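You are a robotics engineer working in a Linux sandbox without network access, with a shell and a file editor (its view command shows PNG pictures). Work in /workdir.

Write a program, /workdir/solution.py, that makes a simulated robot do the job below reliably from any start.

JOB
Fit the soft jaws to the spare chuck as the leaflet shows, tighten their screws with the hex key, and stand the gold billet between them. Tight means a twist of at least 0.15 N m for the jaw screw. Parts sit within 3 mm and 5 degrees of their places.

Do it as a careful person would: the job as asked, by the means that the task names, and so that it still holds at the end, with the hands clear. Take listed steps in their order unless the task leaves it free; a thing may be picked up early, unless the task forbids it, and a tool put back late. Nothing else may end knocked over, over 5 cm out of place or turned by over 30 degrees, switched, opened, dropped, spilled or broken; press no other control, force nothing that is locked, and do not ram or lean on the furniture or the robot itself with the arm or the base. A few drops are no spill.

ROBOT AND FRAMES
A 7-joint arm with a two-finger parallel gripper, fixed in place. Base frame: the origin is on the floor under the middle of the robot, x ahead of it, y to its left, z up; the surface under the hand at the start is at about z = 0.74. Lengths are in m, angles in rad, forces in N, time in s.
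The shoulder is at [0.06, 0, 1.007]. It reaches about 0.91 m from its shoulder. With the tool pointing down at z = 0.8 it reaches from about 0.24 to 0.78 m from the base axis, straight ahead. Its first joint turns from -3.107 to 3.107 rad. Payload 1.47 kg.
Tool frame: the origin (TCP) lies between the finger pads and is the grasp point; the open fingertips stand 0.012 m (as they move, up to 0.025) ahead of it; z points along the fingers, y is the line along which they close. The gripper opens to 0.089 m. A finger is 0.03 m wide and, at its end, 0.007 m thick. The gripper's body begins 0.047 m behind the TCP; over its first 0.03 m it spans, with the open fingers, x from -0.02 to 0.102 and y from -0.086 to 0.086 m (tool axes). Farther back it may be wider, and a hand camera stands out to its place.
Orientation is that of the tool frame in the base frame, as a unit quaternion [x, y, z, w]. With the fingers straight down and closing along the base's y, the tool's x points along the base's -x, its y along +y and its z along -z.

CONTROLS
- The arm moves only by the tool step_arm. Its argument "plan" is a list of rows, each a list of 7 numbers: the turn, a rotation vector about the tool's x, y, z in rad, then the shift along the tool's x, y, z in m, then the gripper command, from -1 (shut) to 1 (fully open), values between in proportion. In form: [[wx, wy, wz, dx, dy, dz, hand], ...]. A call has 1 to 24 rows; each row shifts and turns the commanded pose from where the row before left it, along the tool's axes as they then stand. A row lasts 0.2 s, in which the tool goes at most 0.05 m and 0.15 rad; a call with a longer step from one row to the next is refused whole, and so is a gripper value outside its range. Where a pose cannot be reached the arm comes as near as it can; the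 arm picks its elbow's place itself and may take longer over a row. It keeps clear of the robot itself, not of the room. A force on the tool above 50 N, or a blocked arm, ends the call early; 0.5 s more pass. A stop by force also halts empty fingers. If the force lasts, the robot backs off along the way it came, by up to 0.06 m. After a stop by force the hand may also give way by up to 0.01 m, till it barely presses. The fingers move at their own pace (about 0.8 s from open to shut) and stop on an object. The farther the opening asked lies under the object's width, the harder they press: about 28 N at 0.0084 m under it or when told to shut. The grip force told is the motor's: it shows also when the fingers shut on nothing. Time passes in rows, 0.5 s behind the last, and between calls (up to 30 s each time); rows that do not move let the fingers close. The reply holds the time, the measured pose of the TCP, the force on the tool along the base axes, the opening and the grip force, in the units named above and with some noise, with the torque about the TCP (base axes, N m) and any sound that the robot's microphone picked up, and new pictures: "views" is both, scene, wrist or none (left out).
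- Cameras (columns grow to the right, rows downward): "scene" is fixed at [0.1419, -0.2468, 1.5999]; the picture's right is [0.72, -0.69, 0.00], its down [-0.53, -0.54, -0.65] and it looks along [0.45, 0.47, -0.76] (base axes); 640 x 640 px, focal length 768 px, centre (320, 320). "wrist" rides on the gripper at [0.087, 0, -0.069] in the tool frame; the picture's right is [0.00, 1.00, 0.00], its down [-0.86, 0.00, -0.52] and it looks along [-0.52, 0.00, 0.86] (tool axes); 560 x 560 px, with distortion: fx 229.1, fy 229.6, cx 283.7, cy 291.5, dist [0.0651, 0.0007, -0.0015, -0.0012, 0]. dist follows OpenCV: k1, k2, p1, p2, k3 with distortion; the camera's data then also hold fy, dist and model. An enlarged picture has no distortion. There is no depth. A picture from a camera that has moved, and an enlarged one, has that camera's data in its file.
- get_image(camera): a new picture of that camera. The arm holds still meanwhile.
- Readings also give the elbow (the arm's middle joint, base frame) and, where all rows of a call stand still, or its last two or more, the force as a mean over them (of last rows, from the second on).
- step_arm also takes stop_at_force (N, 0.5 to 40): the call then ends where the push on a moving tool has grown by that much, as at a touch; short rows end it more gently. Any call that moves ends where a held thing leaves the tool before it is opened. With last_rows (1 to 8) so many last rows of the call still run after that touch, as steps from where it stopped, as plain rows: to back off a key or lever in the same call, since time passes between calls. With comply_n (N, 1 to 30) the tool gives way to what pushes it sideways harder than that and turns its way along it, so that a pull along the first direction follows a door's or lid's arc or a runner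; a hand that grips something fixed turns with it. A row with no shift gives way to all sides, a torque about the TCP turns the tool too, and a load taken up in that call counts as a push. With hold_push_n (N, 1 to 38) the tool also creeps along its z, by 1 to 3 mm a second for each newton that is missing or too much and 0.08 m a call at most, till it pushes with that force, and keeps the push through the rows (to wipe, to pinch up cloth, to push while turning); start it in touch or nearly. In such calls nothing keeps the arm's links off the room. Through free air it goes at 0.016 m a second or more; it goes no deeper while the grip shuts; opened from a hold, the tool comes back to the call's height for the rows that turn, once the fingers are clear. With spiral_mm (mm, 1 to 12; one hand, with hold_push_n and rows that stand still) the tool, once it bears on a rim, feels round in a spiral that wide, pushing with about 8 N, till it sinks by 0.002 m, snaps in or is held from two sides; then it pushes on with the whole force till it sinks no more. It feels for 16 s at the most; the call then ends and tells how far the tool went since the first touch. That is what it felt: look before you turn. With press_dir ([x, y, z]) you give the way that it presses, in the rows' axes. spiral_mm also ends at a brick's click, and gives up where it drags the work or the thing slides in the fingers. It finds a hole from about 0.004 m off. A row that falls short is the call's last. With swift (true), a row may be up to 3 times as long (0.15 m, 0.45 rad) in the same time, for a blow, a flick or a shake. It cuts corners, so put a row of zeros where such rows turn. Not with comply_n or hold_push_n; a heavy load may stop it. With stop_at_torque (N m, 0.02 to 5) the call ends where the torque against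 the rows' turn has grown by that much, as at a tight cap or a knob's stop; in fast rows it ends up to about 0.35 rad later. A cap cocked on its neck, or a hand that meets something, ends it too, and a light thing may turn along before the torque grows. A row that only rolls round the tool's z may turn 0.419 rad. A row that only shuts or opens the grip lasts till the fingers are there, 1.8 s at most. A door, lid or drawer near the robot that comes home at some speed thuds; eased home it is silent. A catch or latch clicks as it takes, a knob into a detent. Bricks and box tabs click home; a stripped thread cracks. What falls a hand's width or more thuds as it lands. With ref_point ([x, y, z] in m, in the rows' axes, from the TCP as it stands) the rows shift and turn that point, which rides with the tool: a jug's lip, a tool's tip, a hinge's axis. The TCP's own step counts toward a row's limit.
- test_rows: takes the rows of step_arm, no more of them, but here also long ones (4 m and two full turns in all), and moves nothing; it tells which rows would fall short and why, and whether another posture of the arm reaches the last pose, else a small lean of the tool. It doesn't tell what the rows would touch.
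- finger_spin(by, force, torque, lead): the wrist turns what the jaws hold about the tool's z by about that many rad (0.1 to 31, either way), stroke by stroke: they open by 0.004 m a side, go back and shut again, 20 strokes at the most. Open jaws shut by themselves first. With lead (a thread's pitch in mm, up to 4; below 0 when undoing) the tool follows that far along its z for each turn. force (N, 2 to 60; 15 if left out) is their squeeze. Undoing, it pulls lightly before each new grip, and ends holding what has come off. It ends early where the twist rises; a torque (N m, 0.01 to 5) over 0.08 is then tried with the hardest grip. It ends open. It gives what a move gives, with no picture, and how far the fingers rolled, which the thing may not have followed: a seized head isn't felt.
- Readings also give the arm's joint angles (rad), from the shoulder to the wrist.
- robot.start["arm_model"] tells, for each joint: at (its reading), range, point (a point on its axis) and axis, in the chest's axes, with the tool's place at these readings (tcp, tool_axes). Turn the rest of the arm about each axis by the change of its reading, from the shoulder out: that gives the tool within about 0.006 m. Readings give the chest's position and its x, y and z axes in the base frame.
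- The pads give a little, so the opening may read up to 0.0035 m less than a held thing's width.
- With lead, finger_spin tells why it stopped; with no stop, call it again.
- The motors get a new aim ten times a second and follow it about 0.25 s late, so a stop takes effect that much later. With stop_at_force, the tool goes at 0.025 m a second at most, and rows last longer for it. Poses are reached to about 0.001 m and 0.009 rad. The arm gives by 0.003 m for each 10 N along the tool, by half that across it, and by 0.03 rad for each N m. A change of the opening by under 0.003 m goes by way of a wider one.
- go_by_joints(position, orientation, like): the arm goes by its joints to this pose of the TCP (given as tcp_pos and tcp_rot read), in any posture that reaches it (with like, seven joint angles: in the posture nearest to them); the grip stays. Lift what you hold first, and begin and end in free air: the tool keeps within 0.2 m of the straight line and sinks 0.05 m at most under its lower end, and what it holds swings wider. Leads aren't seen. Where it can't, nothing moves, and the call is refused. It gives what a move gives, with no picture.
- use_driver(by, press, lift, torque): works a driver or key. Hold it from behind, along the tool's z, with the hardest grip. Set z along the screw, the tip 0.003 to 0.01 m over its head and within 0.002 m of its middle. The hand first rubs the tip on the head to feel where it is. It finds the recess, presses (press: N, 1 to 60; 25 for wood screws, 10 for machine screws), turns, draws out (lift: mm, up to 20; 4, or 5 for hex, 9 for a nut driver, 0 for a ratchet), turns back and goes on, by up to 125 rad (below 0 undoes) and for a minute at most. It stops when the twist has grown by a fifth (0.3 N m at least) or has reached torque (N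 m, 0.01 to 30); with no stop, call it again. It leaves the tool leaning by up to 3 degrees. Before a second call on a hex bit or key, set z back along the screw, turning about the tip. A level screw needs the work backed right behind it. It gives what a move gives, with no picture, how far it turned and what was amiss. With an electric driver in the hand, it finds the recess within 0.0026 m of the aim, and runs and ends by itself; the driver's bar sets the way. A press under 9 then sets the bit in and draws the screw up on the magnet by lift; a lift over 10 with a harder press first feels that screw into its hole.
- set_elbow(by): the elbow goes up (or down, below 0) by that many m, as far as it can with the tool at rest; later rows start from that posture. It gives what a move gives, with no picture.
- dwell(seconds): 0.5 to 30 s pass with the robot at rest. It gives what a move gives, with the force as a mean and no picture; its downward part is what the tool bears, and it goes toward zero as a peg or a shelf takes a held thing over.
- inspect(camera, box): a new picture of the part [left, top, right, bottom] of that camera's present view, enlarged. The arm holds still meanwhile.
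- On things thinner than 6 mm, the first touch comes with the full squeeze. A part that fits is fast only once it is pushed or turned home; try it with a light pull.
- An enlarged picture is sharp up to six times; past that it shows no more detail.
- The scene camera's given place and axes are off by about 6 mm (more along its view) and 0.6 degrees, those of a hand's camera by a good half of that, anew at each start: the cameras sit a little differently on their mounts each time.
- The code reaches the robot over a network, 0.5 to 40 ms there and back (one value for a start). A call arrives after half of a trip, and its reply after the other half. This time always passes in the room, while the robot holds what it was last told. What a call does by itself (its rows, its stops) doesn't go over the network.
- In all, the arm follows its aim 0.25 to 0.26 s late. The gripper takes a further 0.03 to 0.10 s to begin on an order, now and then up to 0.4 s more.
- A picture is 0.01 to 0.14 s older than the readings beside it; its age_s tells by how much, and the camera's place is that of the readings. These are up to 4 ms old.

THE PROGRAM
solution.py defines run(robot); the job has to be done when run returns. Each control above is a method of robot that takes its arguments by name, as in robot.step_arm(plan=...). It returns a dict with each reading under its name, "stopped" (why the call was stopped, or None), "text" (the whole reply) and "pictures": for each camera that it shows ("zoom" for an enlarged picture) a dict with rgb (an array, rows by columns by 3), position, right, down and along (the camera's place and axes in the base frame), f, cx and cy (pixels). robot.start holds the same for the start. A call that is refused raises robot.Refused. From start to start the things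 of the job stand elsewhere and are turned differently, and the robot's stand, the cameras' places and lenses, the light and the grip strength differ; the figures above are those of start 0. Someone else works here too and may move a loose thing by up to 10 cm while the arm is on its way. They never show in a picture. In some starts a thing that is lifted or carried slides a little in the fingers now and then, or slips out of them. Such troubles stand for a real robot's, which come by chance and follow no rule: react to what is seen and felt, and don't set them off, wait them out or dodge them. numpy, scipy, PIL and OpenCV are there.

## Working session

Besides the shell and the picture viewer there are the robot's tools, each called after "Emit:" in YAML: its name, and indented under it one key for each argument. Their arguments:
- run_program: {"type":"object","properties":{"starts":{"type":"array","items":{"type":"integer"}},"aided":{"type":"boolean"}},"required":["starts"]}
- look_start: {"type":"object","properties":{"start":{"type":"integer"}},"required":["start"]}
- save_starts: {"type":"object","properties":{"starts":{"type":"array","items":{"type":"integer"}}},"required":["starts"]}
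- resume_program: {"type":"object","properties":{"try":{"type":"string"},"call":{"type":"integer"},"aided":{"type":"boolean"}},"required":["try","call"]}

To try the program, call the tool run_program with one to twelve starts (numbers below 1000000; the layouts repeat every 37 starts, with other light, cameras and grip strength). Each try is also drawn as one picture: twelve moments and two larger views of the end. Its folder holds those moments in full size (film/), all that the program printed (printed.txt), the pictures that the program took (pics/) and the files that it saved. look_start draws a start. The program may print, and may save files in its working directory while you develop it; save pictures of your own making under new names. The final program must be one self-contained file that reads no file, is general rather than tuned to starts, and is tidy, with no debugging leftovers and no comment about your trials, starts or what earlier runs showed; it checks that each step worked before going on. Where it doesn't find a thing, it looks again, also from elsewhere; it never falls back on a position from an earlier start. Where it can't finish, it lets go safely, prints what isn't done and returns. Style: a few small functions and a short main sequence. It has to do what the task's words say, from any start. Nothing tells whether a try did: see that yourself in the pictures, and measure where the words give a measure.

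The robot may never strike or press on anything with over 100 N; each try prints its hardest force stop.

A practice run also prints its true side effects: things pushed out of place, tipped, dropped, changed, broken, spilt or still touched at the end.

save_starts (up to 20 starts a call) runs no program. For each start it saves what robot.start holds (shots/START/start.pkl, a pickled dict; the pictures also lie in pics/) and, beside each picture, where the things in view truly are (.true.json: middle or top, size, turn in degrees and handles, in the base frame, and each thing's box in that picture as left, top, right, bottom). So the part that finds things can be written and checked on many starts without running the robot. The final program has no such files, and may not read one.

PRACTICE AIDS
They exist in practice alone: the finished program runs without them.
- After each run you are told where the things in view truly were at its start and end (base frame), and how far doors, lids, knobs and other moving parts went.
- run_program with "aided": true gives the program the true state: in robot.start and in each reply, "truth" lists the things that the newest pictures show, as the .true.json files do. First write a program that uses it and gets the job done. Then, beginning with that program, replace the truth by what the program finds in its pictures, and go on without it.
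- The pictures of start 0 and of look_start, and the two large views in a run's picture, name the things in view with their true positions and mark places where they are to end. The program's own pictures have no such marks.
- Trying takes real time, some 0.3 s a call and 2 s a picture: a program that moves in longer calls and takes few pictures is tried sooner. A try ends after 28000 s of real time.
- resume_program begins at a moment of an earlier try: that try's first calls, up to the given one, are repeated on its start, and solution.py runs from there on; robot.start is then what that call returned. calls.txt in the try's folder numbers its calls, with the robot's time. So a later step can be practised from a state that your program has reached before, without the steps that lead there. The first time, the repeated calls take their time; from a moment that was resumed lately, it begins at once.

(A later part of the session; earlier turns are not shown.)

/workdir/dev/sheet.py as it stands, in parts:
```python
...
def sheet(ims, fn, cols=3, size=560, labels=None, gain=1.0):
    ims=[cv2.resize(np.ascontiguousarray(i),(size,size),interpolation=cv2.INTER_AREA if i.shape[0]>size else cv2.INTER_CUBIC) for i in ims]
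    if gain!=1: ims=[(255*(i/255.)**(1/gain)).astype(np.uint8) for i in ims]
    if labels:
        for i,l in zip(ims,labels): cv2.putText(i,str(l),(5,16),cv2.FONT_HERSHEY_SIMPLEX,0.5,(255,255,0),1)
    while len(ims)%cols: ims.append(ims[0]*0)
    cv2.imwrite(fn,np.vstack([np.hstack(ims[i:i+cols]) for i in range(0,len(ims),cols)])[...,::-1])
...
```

```bash
cd /workdir && ls -la . dev && cat dev/vis0.py
```

```text
.:
total 48
drwxr-xr-x  8 agent agent  4096 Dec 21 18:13 .
drwxr-xr-x 22 root  root   4096 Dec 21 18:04 ..
drwxr-xr-x  2 agent agent  4096 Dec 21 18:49 dev
drwxr-xr-x  2 agent agent  4096 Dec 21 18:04 pics
drwxr-xr-x 14 agent agent  4096 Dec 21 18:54 runs
drwxr-xr-x 39 agent agent  4096 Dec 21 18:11 shots
-rw-r--r--  1 agent agent 15885 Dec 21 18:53 solution.py
drwxr-xr-x  3 agent agent  4096 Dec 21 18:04 start0
drwxr-xr-x  2 agent agent  4096 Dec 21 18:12 tmp

dev:
total 56
drwxr-xr-x 2 agent agent 4096 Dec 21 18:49 .
drwxr-xr-x 8 agent agent 4096 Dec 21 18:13 ..
-rw-r--r-- 1 agent agent 2550 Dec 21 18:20 ba0.py
-rw-r--r-- 1 agent agent 3760 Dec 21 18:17 base0.py
-rw-r--r-- 1 agent agent 8232 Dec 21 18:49 base1.py
-rw-r--r-- 1 agent agent  924 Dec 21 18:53 exp.py
-rw-r--r-- 1 agent agent 1569 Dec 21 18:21 meas.py
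-rw-r--r-- 1 agent agent 2590 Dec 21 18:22 meas2.py
-rw-r--r-- 1 agent agent  918 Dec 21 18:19 sheet.py
-rw-r--r-- 1 agent agent 1943 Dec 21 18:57 t.py
-rw-r--r-- 1 agent agent 6729 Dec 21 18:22 vis0.py
import cv2
import numpy as np
from scipy.ndimage import gaussian_filter1d
from scipy.optimize import least_squares
from scipy.spatial.transform import Rotation

UP = np.array([0.0, 0.0, 1.0])

def turn(vector):
    return Rotation.from_rotvec(vector).as_matrix()

def frame(position, axes=np.eye(3)):
    T = np.eye(4)
    T[:3, :3], T[:3, 3] = axes, position
    return T

def upright(x, y, z, yaw=0.0):
    return frame([x, y, z], turn([0, 0, yaw]))

def nudge(v):
    return frame(v[:3], turn(v[3:6]))

def carry(T, points):
    return np.asarray(points) @ T[:3, :3].T + T[:3, 3]

class View:
    def __init__(self, picture, mount=np.eye(4)):
        self.picture = picture
        self.rgb = picture["rgb"].astype(np.float32)
        axes = np.stack([picture["right"], picture["down"], picture["along"]], 1)
        self.told = frame(picture["position"], Rotation.from_matrix(axes).as_matrix())
        self.pose = self.told @ mount
        self.focal = np.array([picture["f"], picture.get("fy", picture["f"])])
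        self.centre = np.array([picture["cx"], picture["cy"]])
        self.dist = picture.get("dist")
        self.tints = {}

    def project(self, points):
        local = (np.asarray(points) - self.pose[:3, 3]) @ self.pose[:3, :3]
        xy = local[..., :2] / np.maximum(local[..., 2:], 1e-4)
        if self.dist is not None:
            k1, k2, p1, p2, k3 = self.dist
            x, y = np.clip(xy[..., 0], -5, 5), np.clip(xy[..., 1], -5, 5)
            r2 = x * x + y * y
            k = 1 + r2 * (k1 + r2 * (k2 + r2 * k3))
            xy = np.stack([x * k + 2 * p1 * x * y + p2 * (r2 + 2 * x * x),
                           y * k + 2 * p2 * x * y + p1 * (r2 + 2 * y * y)], -1)
        return xy * self.focal + self.centre

    def metres_per_pixel(self, point):
        return max((point - self.pose[:3, 3]) @ self.pose[:3, 2], 0.02) / self.focal[0]

    def tint(self, name):
        if name not in self.tints:
            r, g, b = np.log(cv2.GaussianBlur(self.rgb, (0, 0), 0.7) + 12).transpose(2, 0, 1)
            self.tints[name] = {"light": (r + g + b) / 3, "dark": -(r + g + b) / 3, "gold": (r + g) / 2 - b,
                                "red": r - (g + b) / 2, "steel": b - r + (r + g + b) / 6}[name]
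        return self.tints[name]

def sample(image, pixels):
    pixels = (pixels - 0.5).astype(np.float32)
    return cv2.remap(image, pixels[..., 0], pixels[..., 1], cv2.INTER_LINEAR, borderMode=cv2.BORDER_CONSTANT, borderValue=(np.nan,) * 3)

def ring(x, y, z, radius, count=40):
    a = np.arange(count) * 2 * np.pi / count
    return np.stack([x + radius * np.cos(a), y + radius * np.sin(a), np.full(count, z)], 1)

def block(x0, x1, half, z0, z1, bevel=0.0):
    return np.array([[x + sx * bevel * (k != 0), sy * (half - bevel * (k != 1)), z + sz * bevel * (k != 2)]
                     for x, sx in ((x0, 1), (x1, -1)) for sy in (-1, 1) for z, sz in ((z0, 1), (z1, -1)) for k in range(3)])

def outline(view, corners, spacing=5.0):
    """Points along the outline of a convex body, as blends of its corners, with outward normals in the picture."""
    pixels = view.project(corners)
    hull = cv2.convexHull(pixels.astype(np.float32), returnPoints=False)[:, 0]
    a, b = hull, np.roll(hull, -1)
    side = pixels[b] - pixels[a]
    length = np.linalg.norm(side, axis=1) + 1e-9
    ends = np.cumsum(length)
    count = int(np.clip(ends[-1] / spacing, 24, 160))
    at = (np.arange(count) + 0.5) * ends[-1] / count
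    k = np.searchsorted(ends, at)
    share = ((ends[k] - at) / length[k])
    blend = np.zeros((count, len(corners)))
    blend[np.arange(count), a[k]], blend[np.arange(count), b[k]] = share, 1 - share
    normal = (side / length[:, None])[k] @ [[0, -1], [1, 0]]
    return blend, normal

def find_steps(image, pixels, normal, reach, signed):
    """Offset and strength of the sharpest step of the image along each normal."""
    steps = np.arange(-np.ceil(reach) - 3, np.ceil(reach) + 3.1, 0.5)
    tangent = normal @ [[0, 1], [-1, 0]]
    profile = np.mean([sample(image, (pixels + t * tangent)[:, None] + steps[:, None] * normal[:, None]) for t in (-1.5, 0, 1.5)], 0)
    slope = np.nan_to_num(-2 * gaussian_filter1d(profile, 1.5, axis=1, order=1, mode="nearest", truncate=3))
    slope = slope if signed else np.abs(slope)
    best = np.clip(np.argmax(slope * np.exp(-0.5 * (steps / reach) ** 2) * (np.abs(steps) <= reach + 0.5), 1), 1, len(steps) - 2)
    before, peak, after = (slope[np.arange(len(best)), best + d] for d in (-1, 0, 1))
    shift = np.clip(0.5 * (after - before) / np.maximum(2 * peak - before - after, 1e-6), -1, 1)
    return steps[best] + 0.5 * shift, peak

def fit(views, model, x, reaches, sigma=None, mount=None):
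    """model(x) -> list of (corners, tint, signed)"""
    x0 = x = np.array(x, float)
    for reach in reaches:
        if mount:
            for v in views: v.pose = v.told @ mount(x)
        found = []
        for view in views:
            for k, (corners, tint, signed) in enumerate(model(x)):
                scale = view.metres_per_pixel(corners.mean(0))
                blend, normal = outline(view, corners)
                pixels = view.project(blend @ corners)
                offset, strength = find_steps(view.tint(tint), pixels, normal, max(reach / scale, 1.5), signed)
                weight = np.clip(strength / 0.03, 0, 1) * (strength > 0.008)
                found.append((view, k, blend, normal, pixels + offset[:, None] * normal, weight, scale))
        def misses(x, weighted=True):
            if mount:
                M = mount(x)
                for v in views: v.pose = v.told @ M
            parts = model(x)
            return np.concatenate([((v.project(b @ parts[k][0]) - t) * n).sum(1) * s * (w if weighted else 1) for v, k, b, n, t, w, s in found])
        def cost(x):
            m = misses(x)
            return m if sigma is None else np.r_[m, 0.0003 * (x - x0) / sigma]
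        x = least_squares(cost, x, loss="cauchy", f_scale=max(reach / 5, 0.00012), x_scale="jac", max_nfev=12, diff_step=None).x
    m = misses(x, False); w = np.concatenate([f[5] for f in found]); s = np.concatenate([np.full(len(f[5]), f[6]) for f in found])
    return x, float(np.mean((np.abs(m) < np.maximum(0.0004, s)) * w)), found

def draw(view, parts, gain=1.5, up=1):
    im = (255 * (view.rgb / 255) ** (1 / gain)).astype(np.uint8).copy()
    if up != 1: im = cv2.resize(im, None, fx=up, fy=up, interpolation=cv2.INTER_CUBIC)
    for corners, *_ in parts:
        b, n = outline(view, corners)
        for u, v in view.project(b @ corners) * up:
            if 0 <= u < im.shape[1] and 0 <= v < im.shape[0]: im[int(v), int(u)] = (255, 0, 0); im[int(v), min(int(u)+1,im.shape[1]-1)] = (255, 0, 0)
    return im
```

```bash
cd /workdir && cat dev/base1.py && cat dev/t.py && cat dev/sheet.py
```

```text
import pickle
np.set_printoptions(suppress=True, precision=2, linewidth=160)
def down(yaw, tilt=0.0):
    c, s = np.cos(yaw), np.sin(yaw)
    return np.array([[c, s, 0], [s, -c, 0], [0, 0, -1.0]]) @ turn([0, tilt, 0])
def tip(gap):
    return np.sqrt(0.055**2 - (gap / 2 - 0.0085)**2) - 0.030
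MOUNT0 = nudge(np.array([-1.56,-0.72,3.45,0.79,0.01,0.2]) / 1000)
class Arm:
    def __init__(s, robot):
        s.robot = robot; s.take(robot.start); s.log = []; s.sync()
        s.hand = -1.0 if robot.start['grip_force'] > 5 else s.gap / 0.0445 - 1
        s.hand = min(s.hand, 1.0)
    def sync(s): s.cp, s.cR = s.p.copy(), s.R.copy()
    def take(s, r):
        s.r = r
        s.p = np.array(r['tcp_pos']); s.R = Rotation.from_quat(r['tcp_rot']).as_matrix()
        s.q = np.array(r['joint angles']); s.gap = r['finger_gap']; s.f = np.array(r.get('mean force', r['contact_force']))
        return r
    def rows(s, p, R, step=0.045, ang=0.14):
        w = Rotation.from_matrix(s.cR.T @ R).as_rotvec()
        d = np.asarray(p) - s.cp
        n = max(1, int(np.ceil(max(np.linalg.norm(d) / step, np.linalg.norm(w) / ang))))
        return [[*map(float, w / n), *map(float, (s.cR @ turn(w * i / n)).T @ d / n), s.hand] for i in range(n)]
    def go(s, p, R=None, step=0.045, **kw):
        R = s.cR if R is None else R
        rows = s.rows(p, R, step)
        for i in range(0, len(rows), 24):
            s.take(s.robot.step_arm(plan=rows[i:i + 24], **kw))
            if s.r['stopped']:
                if 'as was asked' not in s.r['stopped']: s.show('STOP')
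                break
        s.cp, s.cR = np.array(p, float), R
        if s.r['stopped']: s.sync()
    def settle(s, p, R, tol=0.0003, n=15):
        s.go(p, R)
        for i in range(n):
            e = p - s.p; w = Rotation.from_matrix(s.R.T @ R).as_rotvec()
            if np.linalg.norm(e[:2]) < tol and abs(e[2]) < 0.001 and np.linalg.norm(w) < 0.008: break
            s.go(s.cp + 0.7 * e, s.cR @ turn(0.5 * w))
        s.show(f'settle {i}', p)
    def show(s, tag, ref=np.zeros(3)):
        extra = {k: v for k, v in s.r.items() if k not in ('t','tcp_pos','tcp_rot','contact_force','mean force','moment','finger_gap','grip_force','joint angles','elbow','chest position','chest axes','text','pictures','truth','stopped',"joints allow a turn about the tool's z of", 'arm_model')}
        st = s.r['stopped'] or ''
        extra = {k: v for k, v in extra.items() if not k.startswith('stopped')}
        print(tag, 'p', np.round((s.p - ref) * 1000, 1), 'f', np.round(s.f, 1), 'gap', s.gap, 'touch' if 'as was asked' in st else st, extra or '')
    def grip(s, gap):
        s.hand = float(np.clip(gap / 0.0445 - 1, -1, 1))
        s.take(s.robot.step_arm(plan=[[0, 0, 0, 0, 0, 0, s.hand]])); s.show('grip')
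    def dwell(s, t=0.5): s.take(s.robot.dwell(seconds=t))
    def still(s, n, **kw):
        s.take(s.robot.step_arm(plan=[[0, 0, 0, 0, 0, 0, s.hand]] * n, **kw))
    def snap(s, name='', cam='wrist', box=None):
        r = s.robot.get_image(camera=cam) if box is None else s.robot.inspect(camera=cam, box=[int(b) for b in box])
        pic = list(r['pictures'].values())[0]
        s.log.append(dict(name=name, pic=pic, p=s.p.copy(), R=s.R.copy(), gap=s.gap, truth=r.get('truth')))
        pickle.dump(s.log, open('log.pkl', 'wb'))
        return View(pic, MOUNT0 if cam == 'wrist' else np.eye(4))
    def zoom(s, name, P, radius, cam='wrist'):
        if cam == 'scene':
            c = dict(position=np.array([0.1419, -0.2468, 1.5999]), right=[0.7193, -0.6947, 0.0], down=[-0.5257, -0.5443, -0.6538], along=[0.4542, 0.4702, -0.7567], f=767.9, cx=320, cy=320)
        else:
            c = dict(f=229.1, fy=229.6, cx=283.7, cy=291.5, dist=[0.0651, 0.0007, -0.0015, -0.0012, 0])
            c.update(position=s.p + s.R @ [0.0865, 0, -0.069], right=s.R @ [0, 1, 0], down=s.R @ [-0.8553, 0, -0.5183], along=s.R @ [-0.5183, 0, 0.8553])
        v = View(dict(c, rgb=np.zeros((2, 2, 3)))); P = np.array(P)
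        u, w = v.project(P); h = max(radius / v.metres_per_pixel(P), 45)
        return s.snap(name, cam, [max(0, u - h), max(0, w - h), min(559, u + h), min(559, w + h)])
    def travel(s, p, R, z=0.93):
        s.go([*s.cp[:2], max(z, s.cp[2])]); s.go([*p[:2], z], R); s.go(p, R)
C = np.array([0.640, 0.1699, 0.820])
def slot(k, r, z=0.0):
    a = np.radians(120 * k)
    return C + [r * np.cos(a), r * np.sin(a), z]

def truth(a, name, near):
    a.snap('truth', 'scene'); c = [t for t in a.log[-1]['truth'] if name in t['name']]
    return min(c, key=lambda t: np.linalg.norm(np.array(t['centre'][:2]) - near[:2]))
def pick_key(a, near, depth=0.008):
    t = truth(a, 'brass', np.array(near)); print(t)
    yaw = np.radians(t['yaw'] % 180); K = np.array([*t['centre'][:2], 0.758])
    a.grip(0.03); R = down(yaw)
    a.travel(K + [0, 0, 0.04], R, 0.9); a.dwell()
    v = a.zoom('before', K, 0.025)
    key = lambda y: [(carry(upright(y[0], y[1], 0.74, y[2]), block(-0.011, 0.011, 0.006, 0, 0.018, 0.0015)), 'gold', True)]
    y, q, f = fit([v], key, [K[0], K[1], yaw], [0.002, 0.001, 0.0005]); print('key', y * 1000, q)
    K[:2] = y[:2]; R = down(y[2])
    a.settle(K + [0, 0, tip(0.012) - depth], R, 0.0006); a.grip(0); a.dwell()
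    held = a.R.T @ (K - a.p); held[1] = 0
    a.zoom('shut', K, 0.025)
    return held
def pick_jaw(a, near, depth=0.016, at=0.017):
    t = truth(a, 'soft jaw', np.array(near)); print(t)
    yaw = np.radians(t['yaw']); d = np.array([np.cos(yaw), np.sin(yaw), 0]); H = np.array([*t['centre'][:2], 0.77]) - 0.0065 * d
    a.grip(0.048); R = down(yaw)
    a.travel(H + at * d + [0, 0, 0.04], R, 0.9); a.dwell()
    v = a.zoom('before', H + 0.01 * d, 0.045)
    def jaw(y):
        S = upright(y[0], y[1], 0.77, y[2])
        return [(carry(S, ring(0, 0, 0, 0.008)), 'light', False), (carry(S, block(-0.0167, 0.0397, 0.0146, 0, 0)), 'light', True)]
    y, q, f = fit([v], jaw, [H[0], H[1], yaw], [0.002, 0.001, 0.0005]); print('jaw', y * 1000, q)
    H[:2] = y[:2]; R = down(y[2])
    a.settle(H + at * R[:, 0] + [0, 0, tip(0.03) - depth], R, 0.0006); a.grip(0); a.dwell()
    held = a.R.T @ (H - a.p); held[1] = 0
    a.zoom('shut', H + 0.01 * d, 0.045)
    return held
def pick_screw(a, near, yaw, depth=0.009):
    t = truth(a, 'screw', np.array(near)); print(t)
    H = np.array([*t['centre'][:2], 0.789])
    a.grip(0.03); R = down(yaw)
    a.travel(H + [0, 0, 0.04], R, 0.93); a.dwell()
    v = a.zoom('before', H, 0.025)
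    scr = lambda y: [(np.r_[ring(y[0], y[1], 0.7888, 0.0064), ring(y[0], y[1], 0.781, 0.0064)], 'dark', True)]
    y, q, f = fit([v], scr, H[:2], [0.002, 0.001, 0.0005]); print('screw', y * 1000, q)
    H[:2] = y[:2]
    a.settle(H + [0, 0, tip(0.013) - depth], R, 0.0004); a.grip(0); a.dwell()
    held = a.R.T @ (H - a.p); held[1] = 0
    a.zoom('shut', H, 0.025)
    return held
def pick_hex(a, depth=0.032):
    H = np.array([0.713, -0.227, 0.862]); yaw = np.radians(63)
    a.grip(0.04); R = down(yaw)
    a.travel(H + [0, 0, 0.06], R, 0.95); a.dwell()
    v = a.zoom('before', H, 0.06)
    hx = lambda y: [(carry(upright(y[0], y[1], 0.862, y[2]), block(-0.04, 0.04, 0.009, -0.021, 0, 0.003)), 'red', True)]
    y, q, f = fit([v], hx, [H[0], H[1], yaw], [0.003, 0.001, 0.0005]); print('hex', y * 1000, q)
    H[:2] = y[:2]; R = down(y[2])
    a.settle(H + [0, 0, tip(0.018) - depth], R, 0.0005); a.grip(0); a.dwell()
    held = a.R.T @ (H - [0, 0, 0.116] - a.p); held[1] = 0
    hex_in_hand(a, held)
    a.go(a.cp + [0, 0, 0.045], step=0.01)
    return held
def hex_in_hand(a, held, name='hand'):
    a.dwell()
    v = a.zoom(name, a.p + a.R @ [0.015, 0, 0.012], 0.045)
    T = frame(a.p, a.R)
    def pose(y): return frame([y[0], 0, y[1]], turn([0, y[2], 0]))
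    def m(y):
        S = T @ pose(y)
        return [(carry(S, block(-0.04, 0.04, 0.009, -0.0105, 0.0105, 0.003)), 'red', True), (carry(S, np.r_[ring(0, 0, 0.1055, 0.003), ring(0, 0, 0.085, 0.003)]), 'dark', True)]
    y, q, f = fit([v], m, [held[0], held[2] - 0.1055, 0.0], [0.004, 0.002, 0.001, 0.0005])
    t = carry(pose(y), [0, 0, 0.1055])
    print('hex in hand', y * 1000, q, 'tip', t * 1000)
    a.log[-1]['pic'] = dict(a.log[-1]['pic'], rgb=draw(v, m(y), 1.0)); pickle.dump(a.log, open('log.pkl', 'wb'))
    return t, y[2]
exec(open('vis0.py').read()); exec(open('base1.py').read())
import json
from sheet import sheet
def flat(view,image,centre,half,res,z):
    g=np.arange(-half,half,res); X,Y=np.meshgrid(centre[0]+g,centre[1]+g)
    P=np.stack([X,Y,np.full_like(X,z)],-1)
    return sample(image,view.project(P)),P
def spot_chuck(view):
    im,P=flat(view,view.tint('light'),[0.06,0],0.9,0.002,0.812)
    im=np.nan_to_num(im,nan=np.nanmedian(im)).astype(np.float32)
    g=np.arange(-0.06,0.0601,0.002); X,Y=np.meshgrid(g,g); best=(-1,)
    for yaw in np.radians(np.arange(0,120,6)):
        dark=np.hypot(X,Y)<0.019
        for a in yaw+np.radians([0,120,240]):
            u,v=X*np.cos(a)+Y*np.sin(a),Y*np.cos(a)-X*np.sin(a)
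            dark|=(u>0.026)&(abs(v)<0.015)|(np.hypot(u+0.058,v)<0.0075)
        s=cv2.matchTemplate(im,cv2.GaussianBlur(-dark.astype(np.float32),(0,0),1.2),cv2.TM_CCOEFF_NORMED)
        _,m,_,(j,i)=cv2.minMaxLoc(s)
        if m>best[0]: best=(m,*P[i+30,j+30,:2],yaw)
    return best
out={}
for i in range(37):
    s=pickle.load(open(f'../shots/{i}/start.pkl','rb'))
    b=spot_chuck(View(s['pictures']['scene'])); w=spot_chuck(View(s['pictures']['wrist']))
    v=View(s['pictures']['scene']); red=v.tint('red')>0.6
    n,lab,st,ce=cv2.connectedComponentsWithStats(red.astype(np.uint8)); k=1+np.argmax(st[1:,4]) if n>1 else 0
    ys,xs=np.nonzero(lab==k); d=np.stack([(xs-320)/v.focal[0],(ys-320)/v.focal[0],np.ones(len(xs))],1)@v.pose[:3,:3].T
    Q=v.pose[:3,3]+d*((0.853-v.pose[2,3])/d[:,2])[:,None]; c=Q.mean(0); e=np.linalg.svd(Q[:,:2]-c[:2],full_matrices=False)[2][0]
    rel=(np.degrees(np.arctan2(e[1],e[0])-np.arctan2(c[1],c[0]-.06))+90)%180-90
    print(i,'score %.2f xy %.3f %.3f yaw %3.0f r %.3f bearing %4.0f'%(*b[:3],np.degrees(b[3]),np.hypot(b[1]-.06,b[2]),np.degrees(np.arctan2(b[2],b[1]-.06))),'| wrist %.2f d %.3f'%(w[0],np.hypot(w[1]-b[1],w[2]-b[2])),'| hex n',st[k,4],'r %.3f rel %.0f'%(np.hypot(c[0]-.06,c[1]),rel))
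import cv2,numpy as np,pickle,sys
def sheet(ims, fn, cols=3, size=560, labels=None, gain=1.0):
    ims=[cv2.resize(np.ascontiguousarray(i),(size,size),interpolation=cv2.INTER_AREA if i.shape[0]>size else cv2.INTER_CUBIC) for i in ims]
    if gain!=1: ims=[(255*(i/255.)**(1/gain)).astype(np.uint8) for i in ims]
    if labels:
        for i,l in zip(ims,labels): cv2.putText(i,str(l),(5,16),cv2.FONT_HERSHEY_SIMPLEX,0.5,(255,255,0),1)
    while len(ims)%cols: ims.append(ims[0]*0)
    cv2.imwrite(fn,np.vstack([np.hstack(ims[i:i+cols]) for i in range(0,len(ims),cols)])[...,::-1])
if __name__=='__main__':
    L=pickle.load(open(sys.argv[1],'rb'))
    names=sys.argv[2].split(',')
    S=[l for l in L if l['name'] in names or names==['all']]
    sheet([l['pic']['rgb'] for l in S],'/workdir/tmp/a.png',int(sys.argv[3]) if len(sys.argv)>3 else 3,int(sys.argv[4]) if len(sys.argv)>4 else 560,[l['name'] for l in S],1.4)
```

View /workdir/start0/pics/000_scene.png

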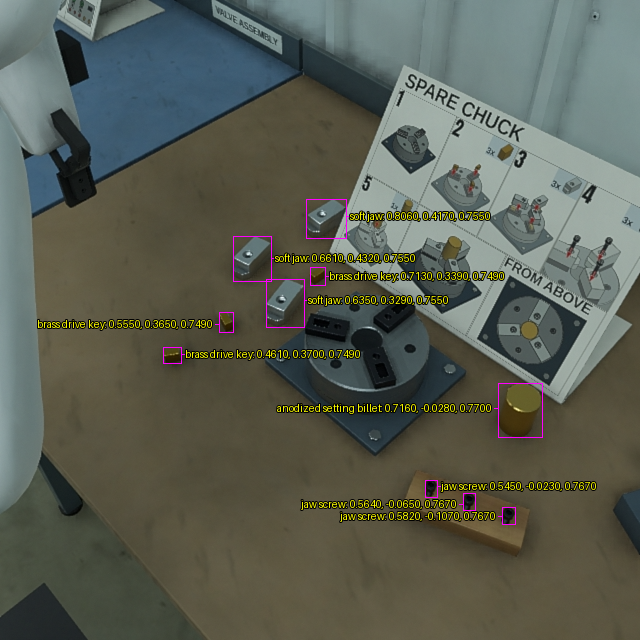

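View /workdir/start0/pics/000_wrist.png

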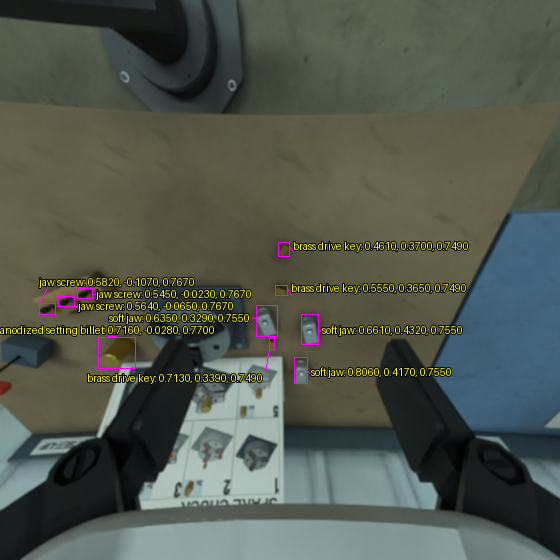

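```bash
cd /workdir/dev && cat > t.py <<'E'
import pickle, numpy as np
from sheet import sheet
S=[pickle.load(open(f'../shots/{i}/start.pkl','rb')) for i in range(37)]
sheet([s['pictures']['scene']['rgb'] for s in S[1:21]],'../tmp/a.png',5,400,list(range(1,21)))
sheet([s['pictures']['wrist']['rgb'] for s in S[1:21]],'../tmp/b.png',5,400,list(range(1,21)))
print(S[0].keys()); print(S[0]['arm_model']); 
for i,s in enumerate(S): print(i,s['tcp_pos'],s['tcp_rot'],s['joint angles'],s['chest position'])
E
python3 t.py; cat ../shots/3/pics/*wrist.true.json | head -60
```

```text
dict_keys(['stopped', 'text', 't', 'tcp_pos', 'tcp_rot', 'contact_force', 'moment', 'finger_gap', 'grip_force', 'joint angles', 'elbow', 'chest position', 'chest axes', 'pictures', 'arm_model'])
{'at': [0.8512, 0.06772, 0.00628, 1.53135, -0.00052, 1.54235, -2.28446], 'range': [[-3.05433, 3.05433], [-2.02458, 2.05949], [-3.05433, 3.05433], [-0.05236, 3.15905], [-3.05433, 3.05433], [-1.65806, 3.10669], [-3.05433, 3.05433]], 'point': [[0.06, 0.0, 0.0], [0.06, 0.0, 0.0], [0.0731, 0.0149, 0.2923], [0.1074, 0.0545, 0.2888], [0.3328, 0.3151, 0.3565], [0.3328, 0.3151, 0.3565], [0.3826, 0.3725, 0.2595]], 'axis': [[0.0, 0.0, 1.0], [-0.752, 0.6591, 0.0], [0.0447, 0.0509, 0.9977], [-0.7562, 0.6543, 0.0004], [0.6541, 0.7559, -0.0284], [-0.7562, 0.6543, -0.0001], [0.0001, 0.0, -1.0]], 'slides': [False, False, False, False, False, False, False], 'tcp': [0.3826, 0.3725, 0.1097], 'tool_axes': [[-1.0, -0.0004, 0.0], [-0.0004, 1.0, 0.0], [0.0001, 0.0, -1.0]]}
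0 [0.3824, 0.3726, 1.1166] [0.0, 1.0, 0.0, 0.0] [0.852, 0.068, 0.007, 1.531, 0.0, 1.543, -2.285] [-0.0001, -0.0, 1.007]
1 [0.4212, 0.283, 1.0565] [0.0, 1.0, 0.0, 0.0] [0.656, -0.072, 0.007, 1.864, 0.0, 1.349, -2.478] [0.0, 0.0, 1.0069]
2 [0.4364, -0.2178, 1.051] [0.0, 1.0, 0.0, 0.0] [-0.834, -0.159, 0.286, 1.963, 0.045, 1.33, 2.578] [0.0001, -0.0001, 1.0072]
3 [0.3515, 0.3101, 1.025] [0.0, 1.0, 0.0, 0.0] [0.812, -0.178, 0.003, 2.065, 0.0, 1.255, -2.327] [0.0, 0.0, 1.007]
4 [0.3856, 0.0697, 1.089] [0.0, 1.0, 0.0, 0.0] [1.382, -0.796, -0.749, 2.117, -0.51, 1.656, -2.384] [-0.0001, -0.0, 1.007]
5 [-0.1257, -0.4589, 1.0411] [0.0, 1.0, 0.0, 0.0] [-1.939, 0.054, -0.017, 1.765, 0.002, 1.323, 1.185] [-0.0003, -0.0002, 1.0071]
6 [0.5099, 0.0828, 1.0343] [0.0, 1.0, -0.001, 0.0] [1.735, -0.471, -1.304, 1.906, -0.461, 1.391, -2.59] [-0.0001, -0.0, 1.007]
7 [0.3622, -0.2393, 1.0987] [0.0, 1.0, 0.0, 0.0] [-0.653, -0.309, -0.014, 1.977, -0.003, 1.473, 2.475] [0.0001, -0.0, 1.007]
8 [0.2813, -0.4426, 1.0697] [0.0, 1.0, 0.0, 0.0] [-1.093, 0.054, -0.016, 1.682, 0.0, 1.405, 2.033] [-0.0, -0.0001, 1.0071]
9 [0.2725, 0.3602, 1.0797] [0.0, 1.0, 0.0, 0.0] [1.03, -0.206, 0.005, 1.937, 0.002, 1.41, -2.107] [0.0, -0.0001, 1.0071]
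10 [0.2973, 0.3912, 1.0983] [0.0, 1.0, 0.0, 0.0] [1.002, -0.066, 0.021, 1.738, 0.002, 1.47, -2.119] [0.0001, 0.0001, 1.0068]
11 [0.4338, -0.1251, 1.0232] [0.0, 1.0, 0.0, 0.0] [-0.668, -0.298, 0.304, 2.169, 0.093, 1.258, 2.735] [0.0001, 0.0, 1.007]
12 [0.1813, 0.4798, 1.0324] [0.0, 1.0, 0.0, 0.0] [1.314, 0.054, 0.009, 1.789, 0.0, 1.299, -1.819] [-0.0002, 0.0001, 1.007]
13 [0.3645, -0.0837, 1.1126] [-0.001, 1.0, 0.0, 0.0] [-1.724, -1.019, 0.744, 2.051, 0.653, 1.89, 2.101] [0.0, -0.0001, 1.007]
14 [0.4624, -0.1443, 1.0477] [0.0, 1.0, 0.0, 0.0] [-0.916, -0.204, 0.518, 1.997, 0.103, 1.325, 2.709] [-0.0001, -0.0001, 1.0069]
15 [0.4555, -0.115, 1.0118] [0.0, 1.0, 0.0, 0.0] [-0.723, -0.239, 0.398, 2.142, 0.098, 1.222, 2.773] [-0.0, -0.0, 1.0069]
16 [0.3686, -0.2454, 1.0921] [0.0, 1.0, 0.0, 0.0] [-0.649, -0.281, -0.019, 1.972, -0.005, 1.45, 2.473] [-0.0, -0.0003, 1.0069]
17 [0.4416, 0.3002, 1.0222] [0.0, 1.0, 0.0, 0.0] [0.611, 0.024, 0.056, 1.854, -0.002, 1.264, -2.475] [0.0001, 0.0001, 1.007]
18 [0.3348, 0.391, 1.0397] [0.0, 1.0, 0.0, 0.0] [0.937, -0.005, 0.019, 1.838, 0.0, 1.309, -2.185] [0.0001, 0.0001, 1.007]
19 [0.4422, -0.1364, 1.0271] [0.0, 1.0, 0.0, 0.0] [-0.78, -0.267, 0.389, 2.122, 0.105, 1.267, 2.707] [0.0001, 0.0002, 1.0069]
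20 [0.3527, 0.3951, 1.0512] [0.0, 1.0, 0.0, 0.0] [0.899, 0.04, 0.035, 1.751, -0.002, 1.349, -2.208] [0.0002, 0.0001, 1.007]
21 [0.4418, -0.1237, 1.0671] [0.0, 1.0, 0.0, 0.0] [-0.592, -0.272, 0.241, 2.026, 0.065, 1.381, 2.77] [-0.0001, -0.0001, 1.0071]
22 [0.451, -0.1026, 1.0642] [0.0, 1.0, 0.0, 0.0] [-0.738, -0.281, 0.415, 2.026, 0.115, 1.375, 2.78] [0.0001, 0.0002, 1.007]
23 [0.4026, -0.2283, 1.1188] [0.0, 1.0, 0.0, 0.0] [-0.733, -0.213, 0.126, 1.829, 0.026, 1.524, 2.529] [-0.0001, 0.0, 1.0071]
24 [0.4499, -0.1071, 1.0435] [0.0, 1.0, 0.0, 0.0] [-0.744, -0.279, 0.417, 2.084, 0.117, 1.316, 2.77] [0.0001, 0.0, 1.0071]
25 [0.0916, -0.4601, 1.0704] [0.0, 1.0, 0.0, 0.0] [-1.491, -0.061, -0.012, 1.813, 0.0, 1.389, 1.639] [-0.0001, 0.0002, 1.0071]
26 [0.4031, 0.3003, 1.0602] [0.0, 1.0, 0.0, 0.0] [0.716, -0.08, 0.003, 1.862, 0.0, 1.36, -2.423] [0.0003, -0.0, 1.007]
27 [0.4093, -0.3431, 1.0405] [0.0, 1.0, 0.0, 0.0] [-0.721, 0.035, -0.056, 1.789, 0.002, 1.318, 2.363] [0.0, 0.0001, 1.0071]
28 [0.3046, -0.2727, 1.0678] [0.0, 1.0, 0.0, 0.0] [-0.853, -0.382, 0.012, 2.129, 0.005, 1.395, 2.299] [-0.0001, 0.0001, 1.007]
29 [0.1784, 0.3911, 1.0192] [0.0, 1.0, 0.0, 0.0] [1.278, -0.232, 0.0, 2.135, 0.0, 1.239, -1.866] [0.0001, -0.0, 1.0069]
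30 [0.2454, 0.4108, 1.0552] [0.0, 1.0, 0.0, 0.0] [1.126, -0.099, 0.019, 1.897, 0.002, 1.344, -1.997] [-0.0, 0.0002, 1.0069]
31 [0.2769, 0.355, 1.0306] [0.0, 1.0, 0.0, 0.0] [1.026, -0.211, -0.003, 2.082, -0.002, 1.271, -2.119] [-0.0001, 0.0001, 1.0071]
32 [0.2691, 0.2912, 1.0514] [0.0, 1.0, 0.0, 0.0] [0.941, -0.41, 0.005, 2.199, 0.002, 1.353, -2.197] [0.0002, 0.0, 1.0069]
33 [0.4139, -0.0772, 1.1139] [0.0, 1.0, 0.0, 0.0] [-1.614, -0.805, 0.859, 1.948, 0.588, 1.754, 2.325] [-0.0001, 0.0001, 1.0069]
34 [0.3967, -0.2386, 1.0577] [0.0, 1.0, 0.0, 0.0] [-0.709, -0.227, 0.08, 2.019, 0.019, 1.349, 2.508] [0.0001, 0.0001, 1.0072]
35 [0.458, 0.091, 1.0266] [0.0, 1.0, 0.0, 0.0] [1.585, -0.634, -1.066, 2.084, -0.552, 1.424, -2.438] [-0.0, -0.0001, 1.007]
36 [0.2916, 0.3459, 1.0613] [0.0, 1.0, 0.0, 0.0] [0.969, -0.215, 0.01, 1.997, 0.002, 1.358, -2.164] [-0.0001, -0.0001, 1.007]
{"time_s": 0.0, "things": [{"name": "brass drive key", "centre": [0.504, 0.186, 0.749], "size": [0.022, 0.012, 0.018], "yaw": -40.0, "tilt": 0, "foot_top_z": [0.74, 0.758], "box": [205, 298, 219, 313]}, {"name": "soft jaw", "centre": [0.735, 0.214, 0.755], "size": [0.067, 0.03, 0.03], "yaw": 10.0, "tilt": 0, "foot_top_z": [0.74, 0.77], "box": [229, 374, 250, 406]}, {"name": "brass drive key", "centre": [0.466, 0.228, 0.749], "size": [0.022, 0.012, 0.018], "yaw": -1.0, "tilt": 0, "foot_top_z": [0.74, 0.758], "box": [229, 279, 238, 295]}, {"name": "soft jaw", "centre": [0.718, 0.323, 0.755], "size": [0.067, 0.03, 0.03], "yaw": 11.0, "tilt": 0, "foot_top_z": [0.74, 0.77], "box": [278, 369, 297, 401]}, {"name": "brass drive key", "centre": [0.652, 0.284, 0.749], "size": [0.022, 0.012, 0.018], "yaw": 29.0, "tilt": 0, "foot_top_z": [0.74, 0.758], "box": [264, 356, 275, 369]}, {"name": "soft jaw", "centre": [0.641, 0.405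, 0.755], "size": [0.067, 0.03, 0.03], "yaw": -179.0, "tilt": 0, "foot_top_z": [0.74, 0.77], "box": [318, 344, 337, 374]}, {"name": "anodized setting billet", "centre": [0.726, -0.112, 0.77], "size": [0.044, 0.044, 0.06], "yaw": 40.0, "tilt": 0, "foot_top_z": [0.74, 0.8], "box": [55, 378, 104, 418]}, {"name": "jaw screw", "centre": [0.494, -0.105, 0.767], "size": [0.013, 0.013, 0.043], "yaw": -62.0, "tilt": 0, "foot_top_z": [0.746, 0.789], "box": [1, 303, 25, 317]}, {"name": "jaw screw", "centre": [0.515, -0.145, 0.767], "size": [0.013, 0.013, 0.043], "yaw": -62.0, "tilt": 0, "foot_top_z": [0.746, 0.789], "box": [-8, 315, 5, 328]}, {"name": "jaw screw", "centre": [0.537, -0.186, 0.767], "size": [0.013, 0.013, 0.043], "yaw": -62.0, "tilt": 0, "foot_top_z": [0.746, 0.789]}]}
```

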